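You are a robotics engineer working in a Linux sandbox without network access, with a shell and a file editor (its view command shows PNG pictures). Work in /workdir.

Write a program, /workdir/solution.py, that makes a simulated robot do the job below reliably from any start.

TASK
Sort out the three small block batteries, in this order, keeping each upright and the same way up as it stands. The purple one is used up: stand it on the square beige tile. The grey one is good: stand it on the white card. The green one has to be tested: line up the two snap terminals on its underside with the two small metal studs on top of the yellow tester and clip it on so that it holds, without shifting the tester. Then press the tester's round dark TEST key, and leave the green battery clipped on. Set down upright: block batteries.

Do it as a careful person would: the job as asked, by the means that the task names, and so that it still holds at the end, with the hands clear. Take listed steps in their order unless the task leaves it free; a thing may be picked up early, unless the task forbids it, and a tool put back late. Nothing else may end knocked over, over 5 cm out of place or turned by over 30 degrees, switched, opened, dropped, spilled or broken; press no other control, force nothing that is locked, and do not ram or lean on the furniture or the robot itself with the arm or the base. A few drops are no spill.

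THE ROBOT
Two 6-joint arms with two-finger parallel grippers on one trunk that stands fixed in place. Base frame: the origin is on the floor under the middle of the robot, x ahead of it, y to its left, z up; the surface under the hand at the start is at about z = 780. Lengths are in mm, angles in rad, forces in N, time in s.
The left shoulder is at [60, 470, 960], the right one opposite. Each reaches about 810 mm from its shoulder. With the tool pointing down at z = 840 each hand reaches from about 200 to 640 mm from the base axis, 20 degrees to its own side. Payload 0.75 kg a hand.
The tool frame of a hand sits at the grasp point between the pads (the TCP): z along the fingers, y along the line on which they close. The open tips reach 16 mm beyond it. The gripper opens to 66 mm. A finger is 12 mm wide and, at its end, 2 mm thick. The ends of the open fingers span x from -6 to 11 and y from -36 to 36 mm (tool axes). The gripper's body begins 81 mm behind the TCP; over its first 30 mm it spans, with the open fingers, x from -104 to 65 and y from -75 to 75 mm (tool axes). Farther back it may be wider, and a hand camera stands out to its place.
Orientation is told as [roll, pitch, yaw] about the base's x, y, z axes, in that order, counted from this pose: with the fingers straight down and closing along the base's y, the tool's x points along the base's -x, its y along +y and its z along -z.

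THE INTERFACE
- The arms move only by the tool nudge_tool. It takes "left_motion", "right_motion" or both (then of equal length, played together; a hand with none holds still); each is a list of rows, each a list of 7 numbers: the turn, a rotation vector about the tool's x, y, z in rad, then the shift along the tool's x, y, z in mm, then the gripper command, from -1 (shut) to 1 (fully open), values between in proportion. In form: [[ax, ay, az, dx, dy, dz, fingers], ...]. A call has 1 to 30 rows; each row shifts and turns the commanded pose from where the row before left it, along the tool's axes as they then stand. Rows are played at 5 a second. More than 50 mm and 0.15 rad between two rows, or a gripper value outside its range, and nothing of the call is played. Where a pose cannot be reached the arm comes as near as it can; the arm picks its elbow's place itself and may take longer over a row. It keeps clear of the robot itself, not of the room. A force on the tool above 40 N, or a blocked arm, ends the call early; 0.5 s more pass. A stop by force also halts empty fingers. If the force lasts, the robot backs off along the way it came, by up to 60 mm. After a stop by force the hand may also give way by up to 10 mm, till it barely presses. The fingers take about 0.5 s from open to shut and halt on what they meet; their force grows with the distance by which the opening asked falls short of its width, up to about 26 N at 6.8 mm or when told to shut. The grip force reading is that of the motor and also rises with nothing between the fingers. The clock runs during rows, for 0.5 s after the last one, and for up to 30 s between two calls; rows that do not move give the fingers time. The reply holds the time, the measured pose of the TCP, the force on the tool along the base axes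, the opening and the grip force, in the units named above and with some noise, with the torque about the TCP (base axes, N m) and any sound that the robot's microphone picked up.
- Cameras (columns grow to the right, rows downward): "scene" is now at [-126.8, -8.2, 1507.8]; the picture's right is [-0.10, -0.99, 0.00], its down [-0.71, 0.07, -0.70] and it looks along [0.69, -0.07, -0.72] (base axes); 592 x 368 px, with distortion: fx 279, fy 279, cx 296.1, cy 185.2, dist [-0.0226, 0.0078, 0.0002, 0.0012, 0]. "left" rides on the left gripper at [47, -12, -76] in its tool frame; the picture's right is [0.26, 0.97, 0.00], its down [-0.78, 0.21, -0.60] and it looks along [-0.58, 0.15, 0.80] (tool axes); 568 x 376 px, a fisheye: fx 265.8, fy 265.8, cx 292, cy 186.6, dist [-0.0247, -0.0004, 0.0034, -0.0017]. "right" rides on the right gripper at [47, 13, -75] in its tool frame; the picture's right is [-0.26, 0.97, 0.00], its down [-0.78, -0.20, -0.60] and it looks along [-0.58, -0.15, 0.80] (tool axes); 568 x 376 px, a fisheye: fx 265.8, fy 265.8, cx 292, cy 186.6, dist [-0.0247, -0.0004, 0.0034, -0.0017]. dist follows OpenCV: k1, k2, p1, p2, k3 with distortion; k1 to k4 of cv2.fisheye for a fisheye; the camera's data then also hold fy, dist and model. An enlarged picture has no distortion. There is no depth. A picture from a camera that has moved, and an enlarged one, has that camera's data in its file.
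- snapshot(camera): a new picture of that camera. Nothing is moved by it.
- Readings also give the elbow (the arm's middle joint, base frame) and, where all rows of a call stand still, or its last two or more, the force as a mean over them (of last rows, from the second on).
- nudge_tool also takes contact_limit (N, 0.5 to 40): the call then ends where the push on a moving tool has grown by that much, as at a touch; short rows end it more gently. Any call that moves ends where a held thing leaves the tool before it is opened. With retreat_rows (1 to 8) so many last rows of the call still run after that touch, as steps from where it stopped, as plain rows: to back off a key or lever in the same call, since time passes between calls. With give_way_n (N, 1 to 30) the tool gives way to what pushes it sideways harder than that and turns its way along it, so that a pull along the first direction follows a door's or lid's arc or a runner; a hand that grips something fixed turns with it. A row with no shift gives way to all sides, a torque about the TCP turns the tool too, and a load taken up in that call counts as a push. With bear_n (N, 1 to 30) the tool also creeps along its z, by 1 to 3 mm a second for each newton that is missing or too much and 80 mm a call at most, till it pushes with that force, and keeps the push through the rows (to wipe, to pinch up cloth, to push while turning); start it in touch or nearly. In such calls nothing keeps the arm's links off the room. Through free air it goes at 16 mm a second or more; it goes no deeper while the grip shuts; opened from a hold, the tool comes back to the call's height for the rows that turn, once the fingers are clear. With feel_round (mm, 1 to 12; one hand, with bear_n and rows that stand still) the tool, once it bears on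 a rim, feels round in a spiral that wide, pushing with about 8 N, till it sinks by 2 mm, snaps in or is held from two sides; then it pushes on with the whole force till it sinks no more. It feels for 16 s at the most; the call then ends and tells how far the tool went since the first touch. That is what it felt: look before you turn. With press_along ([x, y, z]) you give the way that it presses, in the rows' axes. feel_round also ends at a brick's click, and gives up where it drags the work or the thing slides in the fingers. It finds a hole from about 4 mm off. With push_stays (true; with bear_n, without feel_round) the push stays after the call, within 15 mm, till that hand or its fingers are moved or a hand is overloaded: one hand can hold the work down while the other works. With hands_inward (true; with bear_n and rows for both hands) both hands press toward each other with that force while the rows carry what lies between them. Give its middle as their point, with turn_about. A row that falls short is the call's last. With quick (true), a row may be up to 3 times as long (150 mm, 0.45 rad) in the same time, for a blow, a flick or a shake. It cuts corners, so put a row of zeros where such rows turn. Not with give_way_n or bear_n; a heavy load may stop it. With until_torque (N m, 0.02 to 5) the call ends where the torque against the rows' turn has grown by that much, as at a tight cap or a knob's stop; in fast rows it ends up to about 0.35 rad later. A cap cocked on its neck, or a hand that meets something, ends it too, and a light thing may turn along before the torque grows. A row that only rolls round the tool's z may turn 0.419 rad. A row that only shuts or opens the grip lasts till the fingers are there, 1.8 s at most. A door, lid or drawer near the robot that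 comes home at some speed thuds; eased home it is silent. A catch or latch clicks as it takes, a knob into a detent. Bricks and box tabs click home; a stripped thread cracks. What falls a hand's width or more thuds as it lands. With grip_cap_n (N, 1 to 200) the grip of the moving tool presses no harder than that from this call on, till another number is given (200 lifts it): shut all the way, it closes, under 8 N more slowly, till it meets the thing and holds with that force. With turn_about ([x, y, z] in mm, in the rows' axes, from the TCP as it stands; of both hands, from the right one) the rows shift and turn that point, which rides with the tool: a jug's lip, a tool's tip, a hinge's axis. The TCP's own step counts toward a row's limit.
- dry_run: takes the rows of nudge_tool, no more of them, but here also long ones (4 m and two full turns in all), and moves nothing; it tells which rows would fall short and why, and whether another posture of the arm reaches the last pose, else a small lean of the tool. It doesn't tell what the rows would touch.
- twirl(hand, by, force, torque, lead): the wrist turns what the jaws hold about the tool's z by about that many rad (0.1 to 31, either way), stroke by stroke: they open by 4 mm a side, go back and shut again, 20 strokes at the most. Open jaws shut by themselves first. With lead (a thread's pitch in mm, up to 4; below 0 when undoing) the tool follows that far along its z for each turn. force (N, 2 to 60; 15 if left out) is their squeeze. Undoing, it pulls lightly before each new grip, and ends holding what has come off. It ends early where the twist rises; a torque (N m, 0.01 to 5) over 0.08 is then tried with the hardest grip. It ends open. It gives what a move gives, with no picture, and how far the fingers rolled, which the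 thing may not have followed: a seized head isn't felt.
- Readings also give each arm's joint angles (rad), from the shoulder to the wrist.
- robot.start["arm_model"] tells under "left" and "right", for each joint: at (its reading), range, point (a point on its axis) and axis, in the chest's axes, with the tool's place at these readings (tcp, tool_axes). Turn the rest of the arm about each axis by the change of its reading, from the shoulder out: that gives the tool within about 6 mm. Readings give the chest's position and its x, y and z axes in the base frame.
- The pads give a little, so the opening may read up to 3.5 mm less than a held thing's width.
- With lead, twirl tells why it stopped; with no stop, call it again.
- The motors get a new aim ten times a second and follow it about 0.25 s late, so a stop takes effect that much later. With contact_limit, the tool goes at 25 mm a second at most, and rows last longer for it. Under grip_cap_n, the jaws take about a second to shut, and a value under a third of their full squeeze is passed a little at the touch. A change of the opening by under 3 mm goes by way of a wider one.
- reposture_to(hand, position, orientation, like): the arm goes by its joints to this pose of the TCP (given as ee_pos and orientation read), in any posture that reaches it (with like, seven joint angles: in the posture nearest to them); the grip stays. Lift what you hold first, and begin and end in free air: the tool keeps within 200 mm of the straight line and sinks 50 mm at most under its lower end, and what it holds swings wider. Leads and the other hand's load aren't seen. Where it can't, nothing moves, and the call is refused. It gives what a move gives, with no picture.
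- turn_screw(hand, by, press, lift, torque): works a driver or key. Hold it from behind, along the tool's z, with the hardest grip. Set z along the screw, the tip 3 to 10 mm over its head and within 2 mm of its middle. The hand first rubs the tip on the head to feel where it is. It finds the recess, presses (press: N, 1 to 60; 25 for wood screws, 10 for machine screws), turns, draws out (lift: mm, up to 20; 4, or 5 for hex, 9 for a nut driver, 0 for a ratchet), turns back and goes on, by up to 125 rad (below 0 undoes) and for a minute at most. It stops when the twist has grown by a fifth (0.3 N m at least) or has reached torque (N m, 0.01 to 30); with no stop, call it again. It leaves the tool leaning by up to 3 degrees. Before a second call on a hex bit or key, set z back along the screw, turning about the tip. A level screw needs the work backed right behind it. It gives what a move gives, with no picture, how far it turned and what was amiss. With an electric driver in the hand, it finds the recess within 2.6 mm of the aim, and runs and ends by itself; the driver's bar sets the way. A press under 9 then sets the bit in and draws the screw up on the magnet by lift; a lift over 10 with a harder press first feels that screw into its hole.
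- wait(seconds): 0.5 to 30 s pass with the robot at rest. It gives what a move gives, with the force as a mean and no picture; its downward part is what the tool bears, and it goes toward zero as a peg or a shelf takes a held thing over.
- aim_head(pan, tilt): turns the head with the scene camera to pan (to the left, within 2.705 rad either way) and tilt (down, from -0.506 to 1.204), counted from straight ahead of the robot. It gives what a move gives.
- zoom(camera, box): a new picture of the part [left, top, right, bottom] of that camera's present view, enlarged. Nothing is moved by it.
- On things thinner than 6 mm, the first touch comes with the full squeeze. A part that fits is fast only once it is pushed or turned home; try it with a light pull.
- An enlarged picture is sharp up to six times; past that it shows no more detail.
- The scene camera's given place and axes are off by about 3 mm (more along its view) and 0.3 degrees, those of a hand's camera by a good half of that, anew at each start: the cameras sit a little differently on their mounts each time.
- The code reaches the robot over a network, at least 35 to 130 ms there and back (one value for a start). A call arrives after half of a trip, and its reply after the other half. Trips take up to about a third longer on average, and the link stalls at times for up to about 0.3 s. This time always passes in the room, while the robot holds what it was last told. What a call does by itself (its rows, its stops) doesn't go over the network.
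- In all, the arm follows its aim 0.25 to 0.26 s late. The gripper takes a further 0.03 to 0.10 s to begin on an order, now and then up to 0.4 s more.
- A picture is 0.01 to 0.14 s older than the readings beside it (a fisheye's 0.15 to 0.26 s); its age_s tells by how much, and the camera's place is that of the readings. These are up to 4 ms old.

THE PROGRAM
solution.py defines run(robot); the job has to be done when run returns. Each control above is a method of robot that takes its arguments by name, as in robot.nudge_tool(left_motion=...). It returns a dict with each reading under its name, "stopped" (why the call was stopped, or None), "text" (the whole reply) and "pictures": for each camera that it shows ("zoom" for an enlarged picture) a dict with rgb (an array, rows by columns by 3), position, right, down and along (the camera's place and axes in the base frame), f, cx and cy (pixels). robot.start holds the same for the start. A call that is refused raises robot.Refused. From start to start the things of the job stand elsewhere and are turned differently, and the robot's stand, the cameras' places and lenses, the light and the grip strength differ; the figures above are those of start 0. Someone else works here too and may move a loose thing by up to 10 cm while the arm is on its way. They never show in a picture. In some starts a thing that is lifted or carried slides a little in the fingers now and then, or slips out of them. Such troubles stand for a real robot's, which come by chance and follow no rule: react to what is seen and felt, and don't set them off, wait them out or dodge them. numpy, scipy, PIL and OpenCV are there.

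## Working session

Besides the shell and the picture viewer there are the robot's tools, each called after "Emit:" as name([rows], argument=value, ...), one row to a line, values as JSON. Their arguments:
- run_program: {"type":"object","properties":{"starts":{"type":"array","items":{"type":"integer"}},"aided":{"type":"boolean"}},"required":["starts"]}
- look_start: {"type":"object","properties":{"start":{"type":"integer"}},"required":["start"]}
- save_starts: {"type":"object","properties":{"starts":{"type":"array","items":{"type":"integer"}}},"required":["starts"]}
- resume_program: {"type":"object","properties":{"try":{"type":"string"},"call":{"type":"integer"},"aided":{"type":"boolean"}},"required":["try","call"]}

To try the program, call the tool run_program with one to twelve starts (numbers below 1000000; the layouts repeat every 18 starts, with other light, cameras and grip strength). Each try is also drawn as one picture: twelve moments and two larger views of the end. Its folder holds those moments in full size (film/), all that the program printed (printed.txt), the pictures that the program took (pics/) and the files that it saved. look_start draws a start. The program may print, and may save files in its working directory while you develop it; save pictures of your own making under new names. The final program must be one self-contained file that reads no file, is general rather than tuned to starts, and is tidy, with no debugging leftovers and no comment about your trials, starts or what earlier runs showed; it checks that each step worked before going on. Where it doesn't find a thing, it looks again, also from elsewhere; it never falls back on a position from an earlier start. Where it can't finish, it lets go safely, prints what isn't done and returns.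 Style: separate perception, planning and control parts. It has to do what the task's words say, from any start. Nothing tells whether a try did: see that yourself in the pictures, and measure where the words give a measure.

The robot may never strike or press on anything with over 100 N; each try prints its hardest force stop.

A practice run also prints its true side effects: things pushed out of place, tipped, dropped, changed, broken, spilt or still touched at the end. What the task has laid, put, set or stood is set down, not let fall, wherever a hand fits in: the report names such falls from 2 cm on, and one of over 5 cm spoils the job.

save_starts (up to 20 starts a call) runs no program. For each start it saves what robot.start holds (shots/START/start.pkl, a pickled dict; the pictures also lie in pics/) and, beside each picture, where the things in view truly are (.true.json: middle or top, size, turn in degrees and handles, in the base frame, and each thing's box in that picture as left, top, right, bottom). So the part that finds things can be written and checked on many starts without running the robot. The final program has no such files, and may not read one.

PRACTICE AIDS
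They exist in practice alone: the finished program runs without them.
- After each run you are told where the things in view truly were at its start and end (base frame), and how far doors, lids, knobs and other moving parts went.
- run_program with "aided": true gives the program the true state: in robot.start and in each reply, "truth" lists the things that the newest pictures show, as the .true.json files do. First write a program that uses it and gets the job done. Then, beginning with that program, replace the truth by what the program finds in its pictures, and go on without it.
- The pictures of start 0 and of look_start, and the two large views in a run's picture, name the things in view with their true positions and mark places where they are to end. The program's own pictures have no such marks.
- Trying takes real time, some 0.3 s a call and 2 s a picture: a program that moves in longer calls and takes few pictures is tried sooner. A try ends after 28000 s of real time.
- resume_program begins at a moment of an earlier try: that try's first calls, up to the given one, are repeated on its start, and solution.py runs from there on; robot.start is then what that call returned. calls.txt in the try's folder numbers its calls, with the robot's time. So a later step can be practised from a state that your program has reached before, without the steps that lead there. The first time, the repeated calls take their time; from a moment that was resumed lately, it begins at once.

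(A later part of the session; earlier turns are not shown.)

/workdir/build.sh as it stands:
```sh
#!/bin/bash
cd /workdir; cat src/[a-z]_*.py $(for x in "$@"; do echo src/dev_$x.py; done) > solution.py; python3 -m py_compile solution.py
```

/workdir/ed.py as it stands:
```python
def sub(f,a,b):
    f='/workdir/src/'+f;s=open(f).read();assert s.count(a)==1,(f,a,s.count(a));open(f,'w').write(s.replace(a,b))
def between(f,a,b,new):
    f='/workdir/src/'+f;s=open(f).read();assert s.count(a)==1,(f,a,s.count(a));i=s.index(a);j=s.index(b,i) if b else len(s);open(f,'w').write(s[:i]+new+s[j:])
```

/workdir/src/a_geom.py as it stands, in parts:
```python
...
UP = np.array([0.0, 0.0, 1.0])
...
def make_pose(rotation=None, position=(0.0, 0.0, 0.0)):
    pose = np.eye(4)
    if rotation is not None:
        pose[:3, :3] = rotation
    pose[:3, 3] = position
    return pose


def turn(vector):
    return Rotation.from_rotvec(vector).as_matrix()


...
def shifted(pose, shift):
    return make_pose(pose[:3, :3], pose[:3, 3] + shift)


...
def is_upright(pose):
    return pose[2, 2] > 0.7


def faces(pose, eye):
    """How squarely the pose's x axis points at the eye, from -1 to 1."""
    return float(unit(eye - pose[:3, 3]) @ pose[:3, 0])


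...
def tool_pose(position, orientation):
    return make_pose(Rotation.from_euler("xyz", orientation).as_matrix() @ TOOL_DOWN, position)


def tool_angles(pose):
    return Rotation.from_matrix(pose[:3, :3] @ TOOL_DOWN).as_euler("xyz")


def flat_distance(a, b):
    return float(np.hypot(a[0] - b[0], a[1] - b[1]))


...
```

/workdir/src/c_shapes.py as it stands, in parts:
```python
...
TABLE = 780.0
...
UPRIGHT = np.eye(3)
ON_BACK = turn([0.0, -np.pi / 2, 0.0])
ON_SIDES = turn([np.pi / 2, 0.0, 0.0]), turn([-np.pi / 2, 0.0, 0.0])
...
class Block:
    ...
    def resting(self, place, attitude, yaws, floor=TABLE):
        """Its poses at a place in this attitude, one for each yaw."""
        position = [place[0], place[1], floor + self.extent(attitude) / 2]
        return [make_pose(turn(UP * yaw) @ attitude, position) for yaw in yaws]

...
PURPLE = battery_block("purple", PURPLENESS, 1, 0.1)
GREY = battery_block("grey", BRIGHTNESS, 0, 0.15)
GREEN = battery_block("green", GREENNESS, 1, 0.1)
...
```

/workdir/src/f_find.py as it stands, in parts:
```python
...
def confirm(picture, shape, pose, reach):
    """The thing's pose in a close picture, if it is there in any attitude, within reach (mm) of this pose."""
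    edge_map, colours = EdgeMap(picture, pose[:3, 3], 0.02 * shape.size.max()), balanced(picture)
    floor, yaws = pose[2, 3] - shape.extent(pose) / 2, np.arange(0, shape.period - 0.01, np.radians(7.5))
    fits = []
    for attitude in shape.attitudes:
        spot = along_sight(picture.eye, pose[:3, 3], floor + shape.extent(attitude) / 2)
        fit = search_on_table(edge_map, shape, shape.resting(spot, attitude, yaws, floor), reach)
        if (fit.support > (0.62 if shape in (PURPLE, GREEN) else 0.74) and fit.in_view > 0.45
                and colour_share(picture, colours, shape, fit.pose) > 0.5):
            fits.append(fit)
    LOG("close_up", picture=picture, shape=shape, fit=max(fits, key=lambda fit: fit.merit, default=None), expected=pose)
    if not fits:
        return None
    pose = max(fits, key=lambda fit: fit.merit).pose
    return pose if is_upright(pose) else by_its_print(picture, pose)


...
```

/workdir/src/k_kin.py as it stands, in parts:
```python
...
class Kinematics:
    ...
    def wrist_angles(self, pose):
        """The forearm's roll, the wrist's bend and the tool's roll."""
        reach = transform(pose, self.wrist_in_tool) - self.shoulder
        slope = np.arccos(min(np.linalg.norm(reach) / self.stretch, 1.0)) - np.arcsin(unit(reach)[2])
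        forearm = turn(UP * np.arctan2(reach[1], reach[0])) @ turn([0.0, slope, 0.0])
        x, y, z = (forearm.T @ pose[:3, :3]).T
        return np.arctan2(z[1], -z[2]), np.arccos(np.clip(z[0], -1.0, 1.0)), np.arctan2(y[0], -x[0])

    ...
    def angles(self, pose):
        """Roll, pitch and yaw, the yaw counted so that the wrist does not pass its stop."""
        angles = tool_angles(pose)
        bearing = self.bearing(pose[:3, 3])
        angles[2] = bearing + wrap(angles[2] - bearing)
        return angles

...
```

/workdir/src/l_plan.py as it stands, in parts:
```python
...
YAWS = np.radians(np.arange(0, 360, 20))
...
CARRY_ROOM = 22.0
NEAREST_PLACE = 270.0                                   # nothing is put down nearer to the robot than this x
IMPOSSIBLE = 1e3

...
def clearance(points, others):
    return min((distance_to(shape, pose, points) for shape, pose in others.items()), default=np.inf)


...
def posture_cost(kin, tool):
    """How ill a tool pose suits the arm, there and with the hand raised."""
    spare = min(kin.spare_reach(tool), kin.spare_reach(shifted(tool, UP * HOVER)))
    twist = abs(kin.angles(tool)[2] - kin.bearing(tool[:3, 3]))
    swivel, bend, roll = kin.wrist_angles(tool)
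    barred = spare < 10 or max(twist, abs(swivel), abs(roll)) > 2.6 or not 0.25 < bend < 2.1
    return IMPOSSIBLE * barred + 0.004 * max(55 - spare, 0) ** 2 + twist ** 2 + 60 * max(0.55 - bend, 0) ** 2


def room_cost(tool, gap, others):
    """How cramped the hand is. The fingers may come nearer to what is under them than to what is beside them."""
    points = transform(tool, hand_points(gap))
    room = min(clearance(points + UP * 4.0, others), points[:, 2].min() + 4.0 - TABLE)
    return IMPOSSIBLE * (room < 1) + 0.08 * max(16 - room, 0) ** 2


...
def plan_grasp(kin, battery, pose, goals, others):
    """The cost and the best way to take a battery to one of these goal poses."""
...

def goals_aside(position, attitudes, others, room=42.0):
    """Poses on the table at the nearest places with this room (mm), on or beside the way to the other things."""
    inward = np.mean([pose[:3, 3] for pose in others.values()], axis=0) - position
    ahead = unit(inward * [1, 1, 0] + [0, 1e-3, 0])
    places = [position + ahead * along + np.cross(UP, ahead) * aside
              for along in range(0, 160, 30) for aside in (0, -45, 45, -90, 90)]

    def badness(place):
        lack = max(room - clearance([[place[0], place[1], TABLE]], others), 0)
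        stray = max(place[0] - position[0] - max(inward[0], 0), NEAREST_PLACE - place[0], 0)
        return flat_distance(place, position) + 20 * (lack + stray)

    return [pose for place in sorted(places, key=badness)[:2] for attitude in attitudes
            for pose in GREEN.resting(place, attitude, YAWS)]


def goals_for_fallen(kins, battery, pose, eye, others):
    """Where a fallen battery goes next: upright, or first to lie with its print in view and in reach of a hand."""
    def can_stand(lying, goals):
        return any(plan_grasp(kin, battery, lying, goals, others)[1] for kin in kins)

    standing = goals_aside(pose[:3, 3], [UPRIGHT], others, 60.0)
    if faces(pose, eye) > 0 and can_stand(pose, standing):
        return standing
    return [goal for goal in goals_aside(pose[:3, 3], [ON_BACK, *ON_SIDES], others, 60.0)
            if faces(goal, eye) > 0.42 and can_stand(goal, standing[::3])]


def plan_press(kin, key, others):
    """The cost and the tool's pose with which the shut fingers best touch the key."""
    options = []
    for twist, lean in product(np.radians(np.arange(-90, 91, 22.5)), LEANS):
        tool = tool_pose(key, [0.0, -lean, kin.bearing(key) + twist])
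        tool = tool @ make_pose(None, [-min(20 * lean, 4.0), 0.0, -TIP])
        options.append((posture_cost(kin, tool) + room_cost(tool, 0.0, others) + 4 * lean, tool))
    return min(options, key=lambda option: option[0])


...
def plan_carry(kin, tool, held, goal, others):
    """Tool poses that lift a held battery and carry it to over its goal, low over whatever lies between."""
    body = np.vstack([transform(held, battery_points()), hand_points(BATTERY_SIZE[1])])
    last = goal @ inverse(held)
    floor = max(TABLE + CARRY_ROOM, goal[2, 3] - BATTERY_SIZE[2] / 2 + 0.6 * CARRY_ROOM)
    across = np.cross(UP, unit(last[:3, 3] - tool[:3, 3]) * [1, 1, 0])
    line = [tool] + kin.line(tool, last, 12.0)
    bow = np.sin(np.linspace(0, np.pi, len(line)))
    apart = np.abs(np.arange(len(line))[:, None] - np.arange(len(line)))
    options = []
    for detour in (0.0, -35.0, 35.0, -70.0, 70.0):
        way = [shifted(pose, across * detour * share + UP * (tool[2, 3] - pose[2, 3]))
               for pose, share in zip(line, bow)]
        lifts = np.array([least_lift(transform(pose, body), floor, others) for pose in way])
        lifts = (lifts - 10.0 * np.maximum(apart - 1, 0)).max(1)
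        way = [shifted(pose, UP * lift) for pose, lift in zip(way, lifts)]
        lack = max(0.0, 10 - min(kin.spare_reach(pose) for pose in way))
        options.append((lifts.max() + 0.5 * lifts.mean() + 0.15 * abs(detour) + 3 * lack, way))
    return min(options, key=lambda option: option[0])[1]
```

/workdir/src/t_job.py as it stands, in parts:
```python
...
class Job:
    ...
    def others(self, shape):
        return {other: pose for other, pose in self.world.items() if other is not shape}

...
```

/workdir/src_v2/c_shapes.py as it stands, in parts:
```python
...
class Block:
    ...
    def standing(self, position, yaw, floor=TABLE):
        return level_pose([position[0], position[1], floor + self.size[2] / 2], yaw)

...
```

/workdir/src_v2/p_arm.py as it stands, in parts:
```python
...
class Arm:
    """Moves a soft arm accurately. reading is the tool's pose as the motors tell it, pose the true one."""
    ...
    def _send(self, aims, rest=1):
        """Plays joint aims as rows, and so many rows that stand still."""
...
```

```bash
cd /workdir; python3 - <<'EOF'
from ed import *
sub('l_plan.py','NEAREST_PLACE = 270.0                                   # nothing is put down nearer to the robot than this x\n','')
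between('l_plan.py','def goals_aside','def plan_press','''def goals_aside(position, attitudes, others, room=42.0):
    """Poses on the table at the nearest places that have this room (mm) and lie among the other things."""
    taken = np.array([position] + [pose[:3, 3] for pose in others.values()])[:, :2]
    low, high = taken.min(0) + 10.0, taken.max(0)

    def badness(place):
        return flat_distance(place, position) + 20 * max(room - clearance([[*place, TABLE]], others), 0)

    places = sorted(product(*(np.arange(a, max(a, b) + 1, 20.0) for a, b in zip(low, high))), key=badness)
    second = next((place for place in places if flat_distance(place, places[0]) > 50), places[-1])
    return [pose for place in (places[0], second) for attitude in attitudes
            for pose in GREEN.resting(place, attitude, YAWS)]


def goals_for_fallen(kins, battery, pose, eye, others):
    """Where a fallen battery goes next on its way to standing. It is stood up only once its print has been read."""
    def leads(start, goals, least_facing):
        return (goals and (faces(start, eye) > least_facing or not is_upright(goals[0]))
                and any(plan_grasp(kin, battery, start, goals, others)[1] for kin in kins))

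    goals = goals_aside(pose[:3, 3], [UPRIGHT], others, 65.0)
    lying = goals_aside(pose[:3, 3], [ON_BACK, ON_BACK.T, *ON_SIDES], others, 65.0)
    for _ in range(2):
        if not leads(pose, goals, 0.0):
            goals = [goal for goal in lying if leads(goal, goals[::2], 0.42)]
    return goals


''')
between('l_plan.py','    swivel, bend, roll','def room_cost','''    swivel, bend, roll = kin.wrist_angles(tool)
    crook = np.sin(bend) * np.hypot(np.sin(swivel), max(np.cos(swivel), 0))     # a straight wrist has to spin round
    barred = spare < 10 or max(twist, abs(swivel), abs(roll)) > 2.6 or bend > 2.1 or crook < 0.3
    return IMPOSSIBLE * barred + 0.004 * max(55 - spare, 0) ** 2 + twist ** 2 + 80 * max(0.55 - crook, 0) ** 2


''')
sub('l_plan.py','''    line = [tool] + kin.line(tool, last, 12.0)
''','''    roll, pitch, yaw = kin.angles(tool)
    righted = tool_pose(tool[:3, 3], [roll, max(pitch, min(kin.angles(last)[1], 0.0)), yaw])
    line = kin.line(tool, righted, 12.0) + kin.line(righted, last, 12.0)
''')
sub('f_find.py','(0.62 if shape in (PURPLE, GREEN) else 0.74)','(0.62 if shape in (PURPLE, GREEN) else 0.8 if shape is GREY else 0.74)')
EOF
python3 t13.py 0 24;python3 t13.py 1 24 | grep -c UP; python3 t8.py | cut -c1-150 | head -8
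```

```text
37 green [450. -95.] | f-0.1 c20 l-0 w17 bend1.10 roll1.1 | f0.6 c16 l46 w17 bend0.45 roll1.7 UP 3s
45 green [ 409. -154.] | f-0.8 c22 l46 w45 bend0.48 roll1.9 | f0.6 c15 l46 w17 bend0.66 roll2.0 UP 10s
46 grey  [ 442. -369.] | f0.7 c18 l46 w26 bend0.92 roll2.4 UP 0s
47 grey  [ 401. -244.] | f-0.8 c22 l46 w45 bend0.62 roll2.1 | f0.6 c15 l46 w17 bend0.77 roll2.1 UP 3s
48 green [ 471. -154.] | f-0.5 c21 l-0 w17 bend1.15 roll1.6 | f0.4 c19 l46 w17 bend1.30 roll1.9 UP 3s
49 purpl [475. 158.] | f0.7 c20 l-0 w17 bend1.15 roll1.3 | f0.5 c24 l46 w17 bend1.16 roll2.1 UP 2s
50 grey  [ 471. -199.] | f0.6 c25 l-0 w45 bend0.95 roll1.4 | f0.5 c21 l46 w17 bend0.97 roll2.3 UP 3s
51 green [ 472. -217.] | f-0.8 c26 l46 w45 bend0.88 roll2.0 | f0.7 c15 l46 w17 bend0.66 roll1.9 UP 3s
52 purpl [407. 198.] | f-0.4 c22 l-0 w17 bend0.96 roll1.9 | f0.5 c17 l46 w17 bend1.05 roll2.0 UP 2s
53 green [429. -76.] | f-0.2 c24 l-0 w45 bend1.03 roll0.9 | f0.5 c23 l46 w17 bend1.03 roll2.4 UP 2s
54 grey  [ 399. -230.] | f0.4 c18 l46 w17 bend0.96 roll2.3 UP 0s
55 green [391. -86.] | f-0.3 c39 l46 w45 bend0.91 roll1.8 | f0.8 c21 l-0 w26 bend0.95 roll1.0 | f0.8 c30 l46 w26 bend0.95 roll2.4 UP 5s
33 purpl [474. 115.] | f-0.6 c23 l-0 w17 bend1.23 roll1.9 | f0.6 c25 l46 w17 bend0.75 roll1.8 UP 2s
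34 grey  [ 475. -369.] | f-0.7 c21 l46 w45 bend0.51 roll2.0 | f0.6 c15 l46 w17 bend0.77 roll2.2 UP 3s
35 green [ 464. -133.] | f-0.2 c22 l-0 w17 bend1.18 roll1.9 | f0.5 c20 l-0 w17 bend1.03 roll1.2 | f0.5 c22 l46 w17 bend1.03 roll2.4 UP 5s
36 grey  [ 434. -230.] | f-0.6 c22 l-0 w17 bend0.96 roll2.0 | f0.5 c20 l46 w17 bend0.99 roll2.4 UP 3s
37 purpl [341. 195.] | f0.8 c19 l46 w26 bend0.91 roll2.5 UP 0s
38 green [358. -32.] | f0.8 c22 l18 w26 bend0.64 roll0.2 | f0.8 c23 l46 w26 bend1.10 roll1.6 UP 3s
39 green [ 376. -172.] | f-0.6 c23 l-0 w17 bend0.95 roll2.0 | f0.5 c18 l46 w17 bend0.98 roll2.4 UP 3s
40 purpl [538. 160.] | f-0.1 c25 l18 w45 bend0.76 roll1.2 | f0.6 c21 l-0 w17 bend1.26 roll1.3 | f0.6 c20 l-0 w17 bend1.08 roll1.2 | f0.5 c21 l46 w17 bend1.09 roll2.2 UP 11s
41 grey  [ 455. -197.] | f0.7 c15 l46 w17 bend0.58 roll1.8 UP 0s
42 purpl [372. 118.] | f0.8 c17 l46 w26 bend1.03 roll2.1 UP 0s
43 green [ 511. -158.] | f-0.74 STUCK goals 108 9s
44 purpl [442.  86.] | f-0.3 c23 l-0 w17 bend1.20 roll2.0 | f0.5 c23 l46 w17 bend0.54 roll1.7 UP 2s
22
start11 | l c3 h5 l0 w17 g41 top30 n10 | r c5 h5 l0 w17 g41 top24 n16 | r c4 h5 l0 w26 g50 top49 n13 0.8s
start12 | l c2 h5 l0 w17 g41 top30 n12 | r c3 h5 l0 w17 g41 top24 n11 | r c6 h5 l-18 w26 g50 top49 n16 0.8s
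start13 | l c3 h5 l-10 w17 g41 top30 n16 | r c3 h5 l0 w26 g50 top24 n14 | r c4 h5 l0 w26 g50 top49 n17 1.0s
start16 | l c2 h5 l0 w17 g41 top30 n18 | r c2 h5 l0 w17 g41 top24 n15 | r c5 h5 l0 w17 g41 top49 n7 0.9s
start17 | l c3 h5 l0 w26 g50 top30 n11 | r c3 h5 l0 w17 g41 top24 n8 | r c6 h5 l-26 w17 g41 top49 n14 0.8s
start18 | l c2 h5 l0 w17 g41 top30 n15 | r c3 h5 l0 w17 g41 top24 n11 | r c5 h5 l-18 w26 g50 top49 n12 0.8s
start19 | l c3 h5 l0 w26 g50 top30 n12 | r c3 h5 l0 w26 g50 top24 n11 | r c5 h5 l-26 w17 g41 top49 n13 0.8s
start20 | l c3 h5 l0 w26 g50 top30 n17 | r c2 h5 l0 w17 g41 top24 n11 | r c3 h5 l0 w17 g41 top49 n19 0.8s
```

```bash
cd /workdir; cat > src/dev_fault.py <<'EOF'

# fault injection: each battery is let fall once on its way, tilted
_dropped=set();_carry=Job.carry;_travel=Arm.travel;_arm={};_su=Job.stand_up
def _tr(arm,b): return [(t['centre'],t['tilt']) for t in arm.reply.get('truth',[]) if t['name'].startswith(b.name[:4]) and 'block' in t['name']]
def _carry2(self,arm,goals,**kw):
    b=self.grasp.battery
    if b not in _dropped: _arm[arm.side]=b
    return _carry(self,arm,goals,**kw)
def _travel2(self,poses,step=24.0):
    b=_arm.get(self.side)
    if b is not None and step==15.0:
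        del _arm[self.side];_dropped.add(b)
        rng=np.random.default_rng(int(abs(self.reading[0,3])*100));p=poses[min(2,len(poses)-1)];axis=p[:3,1]*rng.choice([-1,1])
        lean=-tool_angles(p)[1];sgn=-1 if lean<0.1 and rng.random()<.5 else 1
        _travel(self,[p@make_pose(turn([0,-0.62*sgn,0]))] ,step)
        self.opening=self.gap+12;self._send([],rest=4)
        _travel(self,[shifted(self.pose,UP*30)],step)
        self.opening=0.0;self._send([],rest=3)
        print(' dropped',b.name,_N,_tr(self,b))
        return
    _travel(self,poses,step)
def _su2(self,b):
    _su(self,b);a=[a for a in self.arms if a.pose[2,3]<960][0]
    print(' re-laid',b.name,_N,'z-axis',self.grasp.goal[:3,2],'goal',self.grasp.goal[:3,3],'true',_tr(a,b))
Job.carry=_carry2;Arm.travel=_travel2;Job.stand_up=_su2
EOF
./build.sh log fault
```

```text
(no output)
```

Emit:
run_program(starts=[1,3,4], aided=true)

```text
start 1: the program ran to its end; ended at 678 s after 612 calls; force stops 0; side effects: none; picture: runs/019_start1/film.png
truly, at the start (base frame, mm): purple block battery middle [340.0, 185.0, 803.0], turned -52.0 degrees; ceramic tile middle [391.0, 300.0, 784.0], turned -42.0 degrees; grey block battery middle [328.0, -145.0, 803.0], turned 67.0 degrees; job card middle [304.0, -257.0, 780.0], turned -130.0 degrees; fuse and battery tester middle [397.0, -3.0, 795.0], turned 163.0 degrees; test key middle [370.0, -18.0, 806.0], slid to -0.0 (shut 0.0, open 2.0); green block battery middle [410.0, -110.0, 803.0], turned 180.0 degrees; spare 2 A fuse middle [510.0, -105.0, 783.0], turned 144.0 degrees; sleeved earth link middle [551.0, 113.0, 783.0], turned -161.0 degrees; spare heat sink middle [530.0, 310.0, 791.0], turned -90.0 degrees; spare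 5 A fuse middle [550.0, -105.0, 783.0], turned -160.0 degrees; tuner board middle [570.0, 196.0, 786.0], turned 180.0 degrees; relay board middle [580.0, -190.0, 788.0], turned 166.0 degrees; thermal paste tin middle [515.0, 395.0, 789.0], turned 180.0 degrees; solder reel middle [644.0, 90.0, 813.0], turned 180.0 degrees
truly, at the end (base frame, mm): purple block battery middle [392.0, 299.0, 811.0], turned 60.0 degrees; ceramic tile middle [391.0, 300.0, 784.0], turned -42.0 degrees; grey block battery middle [303.0, -257.0, 804.0], turned -60.0 degrees; job card middle [304.0, -257.0, 780.0], turned -130.0 degrees; fuse and battery tester middle [397.0, -3.0, 795.0], turned 163.0 degrees; test key middle [370.0, -18.0, 806.0], slid to -0.0 (shut 0.0, open 2.0); bass speaker box middle [560.0, -588.0, 814.0], turned 180.0 degrees; paste spreader middle [550.0, 480.0, 784.0], turned 156.0 degrees; button board middle [580.0, 680.0, 786.0], turned -163.0 degrees; thermal paste tin middle [515.0, 395.0, 789.0], turned 180.0 degrees; cord cover plate middle [622.0, -417.0, 818.0], turned 164.0 degrees; flux brush middle [355.0, -940.0, 786.0], turned 180.0 degrees; sleeved mains lead middle [638.0, -395.0, 826.0]; spare heat sink middle [530.0, 310.0, 791.0], turned -90.0 degrees; backlight strip middle [655.0, 430.0, 787.0], turned 180.0 degrees; ink pad middle [640.0, 780.0, 785.0], turned -167.0 degrees
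truly, parts that move: test key slides from 0 (shut) to 2 (open) mm: -0 at the start, -0 to 1.5 on the way, -0 at the end; board holder jaw slides from 0 (shut) to 22 (open) mm: -0 at the start, -0 to -0 on the way, -0 at the end
 dropped purple battery [32] [([367.0, 207.0, 788.0], 90)]
Trouble: the purple battery has slipped out.
 print [47] {'right': 0.17, 'wrong': 0.03, 'ptp': 3.6, 'faces': 0.79}
 re-laid purple battery [82] z-axis [-0.3 -0.9  0. ] goal [350.9 174.6 792.8] true [([346.0, 184.0, 793.0], 90)]
 print [91] {'right': 0.65, 'wrong': 0.95, 'ptp': 82.33, 'faces': 0.45}
 re-laid purple battery [131] z-axis [0. 0. 1.] goal [310.9 214.6 802.7] true [([309.0, 218.0, 803.0], 0)]
 dropped grey battery [207] [([329.0, -163.0, 788.0], 90)]
Trouble: the grey battery has slipped out.
 print [216] {'right': 0.46, 'wrong': 0.11, 'ptp': 1.58, 'faces': 0.83}
 re-laid grey battery [258] z-axis [-0. -1.  0.] goal [ 390.9 -185.4  792.8] true [([387.0, -189.0, 793.0], 90)]
 print [265] {'right': 0.59, 'wrong': 0.96, 'ptp': 49.83, 'faces': 0.58}
 re-laid grey battery [306] z-axis [-0.3  0.9  0. ] goal [ 330.9 -125.4  792.8] true [([335.0, -128.0, 793.0], 90)]
 print [313] {'right': 0.63, 'wrong': 0.95, 'ptp': 53.47, 'faces': 0.47}
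 re-laid grey battery [352] z-axis [0. 0. 1.] goal [ 390.9 -185.4  802.7] true [([388.0, -188.0, 803.0], 0)]
 dropped green battery [425] [([410.0, -155.0, 793.0], 90)]
Trouble: the green battery has slipped out.
 print [440] {'right': 0.95, 'wrong': 0.59, 'ptp': 86.57, 'faces': 0.61}
 re-laid green battery [475] z-axis [-0.3  0.9  0. ] goal [ 330.9 -125.8  792.8] true [([334.0, -127.0, 793.0], 90)]
 print [484] {'right': 0.65, 'wrong': 0.95, 'ptp': 89.11, 'faces': 0.47}
 re-laid green battery [521] z-axis [0. 0. 1.] goal [ 330.9 -125.8  802.7] true [([327.0, -128.0, 803.0], 0)]
  clip [573] [ 1.   0.4  1.   0.2 -0.6 -0.3] 2.0 heard: snap
  key [601] [-0.1 -0.1 -1.3  0.2 -0.   0.2] None heard: click
The job is done.

start 3: the program ran to its end; ended at 749 s after 657 calls; force stops 0; side effects: none; picture: runs/019_start3/film.png
truly, at the start (base frame, mm): purple block battery middle [375.0, 145.0, 803.0], turned -111.0 degrees; ceramic tile middle [384.0, 284.0, 784.0], turned 149.0 degrees; grey block battery middle [382.0, -340.0, 803.0], turned -178.0 degrees; job card middle [297.0, -378.0, 780.0], turned 8.0 degrees; fuse and battery tester middle [284.0, 22.0, 795.0], turned 15.0 degrees; test key middle [300.0, 49.0, 806.0], slid to -0.0 (shut 0.0, open 2.0); green block battery middle [410.0, -160.0, 803.0], turned 180.0 degrees; sleeved earth link middle [551.0, 63.0, 783.0], turned -161.0 degrees; spare heat sink middle [530.0, 260.0, 791.0], turned -90.0 degrees; tuner board middle [570.0, 146.0, 786.0], turned 180.0 degrees; thermal paste tin middle [515.0, 345.0, 789.0], turned 180.0 degrees; solder reel middle [644.0, 40.0, 813.0], turned 180.0 degrees; brass wool pot middle [660.0, -50.0, 800.0], turned 180.0 degrees; relay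 board middle [580.0, -240.0, 788.0], turned 166.0 degrees
truly, at the end (base frame, mm): purple block battery middle [387.0, 281.0, 811.0], turned -120.0 degrees; ceramic tile middle [384.0, 284.0, 784.0], turned 149.0 degrees; grey block battery middle [296.0, -383.0, 804.0], turned -80.0 degrees; job card middle [296.0, -383.0, 780.0], turned 7.0 degrees; fuse and battery tester middle [284.0, 22.0, 795.0], turned 15.0 degrees; test key middle [300.0, 49.0, 806.0], slid to -0.0 (shut 0.0, open 2.0); bass speaker box middle [560.0, -638.0, 814.0], turned 180.0 degrees; button board middle [580.0, 630.0, 786.0], turned -163.0 degrees; cord cover plate middle [622.0, -467.0, 818.0], turned 164.0 degrees; paste spreader middle [550.0, 430.0, 784.0], turned 156.0 degrees; thermal paste tin middle [515.0, 345.0, 789.0], turned 180.0 degrees; ink pad middle [640.0, 730.0, 785.0], turned -167.0 degrees; mains connector middle [653.0, -418.0, 808.0], turned 180.0 degrees; backlight strip middle [655.0, 380.0, 787.0], turned 180.0 degrees; spare heat sink middle [530.0, 260.0, 791.0], turned -90.0 degrees
truly, parts that move: test key slides from 0 (shut) to 2 (open) mm: -0 at the start, -0 to 1.5 on the way, -0 at the end; board holder jaw slides from 0 (shut) to 22 (open) mm: -0 at the start, -0 to -0 on the way, -0 at the end
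 dropped purple battery [35] [([365.0, 194.0, 793.0], 90)]
Trouble: the purple battery has slipped out.
 print [50] {'right': 0.63, 'wrong': 0.96, 'ptp': 80.52, 'faces': 0.46}
 re-laid purple battery [87] z-axis [-0.3  0.9  0. ] goal [399.9 129.2 792.8] true [([390.0, 127.0, 793.0], 90)]
 print [96] {'right': 0.5, 'wrong': 0.95, 'ptp': 92.7, 'faces': 0.61}
 unseen in hand [111]
 re-laid purple battery [133] z-axis [0. 0. 1.] goal [359.9 169.2 802.7] true [([350.0, 169.0, 803.0], 0)]
 dropped grey battery [204] [([340.0, -345.0, 789.0], 90)]
Trouble: the grey battery has slipped out.
 print [219] {'right': 0.15, 'wrong': 0.08, 'ptp': 1.13, 'faces': 0.77}
 slid [234] [-0.1  0.1  1.1 -0.  -5.2  0.1]
 re-laid grey battery [259] z-axis [0.9 0.3 0. ] goal [ 399.9 -296.4  788.3] true [([397.0, -294.0, 788.0], 90)]
 print [268] {'right': -0.28, 'wrong': -0.23, 'ptp': 1.58, 'faces': 0.76}
 slid [296] [ 0.7 -0.2  1.4 -0.   5.7 -0. ]
 re-laid grey battery [317] z-axis [-0.3  0.9  0. ] goal [ 359.9 -255.4  792.8] true [([361.0, -260.0, 793.0], 90)]
 print [326] {'right': 0.67, 'wrong': 0.89, 'ptp': 57.39, 'faces': 0.46}
 re-laid grey battery [369] z-axis [0. 0. 1.] goal [ 399.9 -295.4  802.7] true [([391.0, -293.0, 803.0], 0)]
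 dropped green battery [446] [([340.0, -136.0, 788.0], 90)]
Trouble: the green battery has slipped out.
 print [461] {'right': 0.22, 'wrong': 0.31, 'ptp': 2.86, 'faces': 0.82}
 re-laid green battery [507] z-axis [0. 1. 0.] goal [ 379.9 -176.2  792.8] true [([377.0, -174.0, 793.0], 90)]
 print [516] {'right': 0.57, 'wrong': 0.95, 'ptp': 90.05, 'faces': 0.58}
 re-laid green battery [562] z-axis [0. 0. 1.] goal [ 339.9 -216.2  802.7] true [([332.0, -217.0, 803.0], 0)]
  clip [617] [ 0.1 -0.   0.9  0.5 -0.5  0. ] 0.0 heard: snap
  key [646] [ 0.5 -0.1 -2.4  0.2 -0.2 -0.1] None heard: click
The job is done.

start 4: the program ran to its end; ended at 571 s after 500 calls; force stops 0; side effects: none; picture: runs/019_start4/film.png
truly, at the start (base frame, mm): purple block battery middle [509.0, 91.0, 803.0], turned -70.0 degrees; ceramic tile middle [467.0, 300.0, 784.0], turned 39.0 degrees; grey block battery middle [441.0, -228.0, 803.0], turned -83.0 degrees; job card middle [377.0, -375.0, 780.0], turned -114.0 degrees; fuse and battery tester middle [462.0, -25.0, 795.0], turned -36.0 degrees; test key middle [493.0, -20.0, 806.0], slid to -0.0 (shut 0.0, open 2.0); green block battery middle [510.0, -160.0, 803.0], turned -180.0 degrees; relay board middle [680.0, -240.0, 788.0], turned 166.0 degrees; cord cover plate middle [722.0, -466.0, 818.0], turned 164.0 degrees; mains connector middle [754.0, -418.0, 808.0], turned 180.0 degrees; spare heat sink middle [630.0, 260.0, 791.0], turned -90.0 degrees; sleeved earth link middle [651.0, 63.0, 783.0], turned -161.0 degrees; bass speaker box middle [660.0, -638.0, 814.0], turned 180.0 degrees; tuner board middle [670.0, 146.0, 786.0], turned -180.0 degrees; board holder jaw middle [820.0, -178.0, 822.0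], slid to -0.0 (shut 0.0, open 22.0); board holder middle [820.0, -230.0, 800.0], turned -180.0 degrees
truly, at the end (base frame, mm): purple block battery middle [467.0, 300.0, 811.0], turned -120.0 degrees; ceramic tile middle [467.0, 300.0, 784.0], turned 39.0 degrees; grey block battery middle [377.0, -375.0, 804.0], turned 20.0 degrees; job card middle [377.0, -375.0, 780.0], turned -114.0 degrees; fuse and battery tester middle [462.0, -25.0, 795.0], turned -36.0 degrees; test key middle [493.0, -19.0, 806.0], slid to -0.0 (shut 0.0, open 2.0); bass speaker box middle [660.0, -638.0, 814.0], turned 180.0 degrees; button board middle [680.0, 630.0, 786.0], turned -163.0 degrees; paste spreader middle [650.0, 430.0, 784.0], turned 156.0 degrees; thermal paste tin middle [615.0, 345.0, 789.0], turned -180.0 degrees; cord cover plate middle [722.0, -466.0, 818.0], turned 164.0 degrees
truly, parts that move: test key slides from 0 (shut) to 2 (open) mm: -0 at the start, -0 to 1.5 on the way, -0 at the end; board holder jaw slides from 0 (shut) to 22 (open) mm: -0 at the start, -0 to -0 on the way, -0 at the end
 dropped purple battery [32] [([510.0, 148.0, 788.0], 90)]
Trouble: the purple battery has slipped out.
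 print [47] {'right': 0.63, 'wrong': 0.93, 'ptp': 75.57, 'faces': 0.73}
 re-laid purple battery [81] z-axis [0. 0. 1.] goal [470.1 116.5 802.7] true [([459.0, 118.0, 803.0], 0)]
 dropped grey battery [157] [([441.0, -249.0, 793.0], 90)]
Trouble: the grey battery has slipped out.
 print [172] {'right': 0.13, 'wrong': 0.02, 'ptp': 3.47, 'faces': 0.4}
 re-laid grey battery [211] z-axis [ 0.3 -0.9  0. ] goal [ 450.1 -243.5  792.8] true [([449.0, -245.0, 793.0], 90)]
 print [220] {'right': 0.94, 'wrong': 0.38, 'ptp': 54.25, 'faces': 0.51}
 re-laid grey battery [267] z-axis [0. 0. 1.] goal [ 450.1 -243.5  802.7] true [([448.0, -243.0, 803.0], 0)]
 dropped green battery [344] [([537.0, -144.0, 788.0], 90)]
Trouble: the green battery has slipped out.
 print [359] {'right': 0.95, 'wrong': 0.59, 'ptp': 100.41, 'faces': 0.72}
 re-laid green battery [408] z-axis [0. 0. 1.] goal [ 530.  -204.1  802.7] true [([528.0, -204.0, 803.0], 0)]
  clip [458] [ 0.  -0.1  2.1  0.1  0.2  0.2] 0.0 heard: snap
  key [489] [ 0.5 -0.5 -1.3 -0.1 -0.4 -0. ] None heard: click
The job is done.
```

```bash
cd /workdir && cat final.sh && ./final.sh && wc solution.py && ls src
```

```text
#!/bin/bash
cd /workdir; cat src/[a-z]_*.py | grep -v '^\s*LOG(' > solution.py; python3 -m py_compile solution.py; grep -n LOG solution.py; awk 'length>120{print FILENAME": "FNR": "length}' solution.py; python3 -m pyflakes solution.py 2>/dev/null
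```

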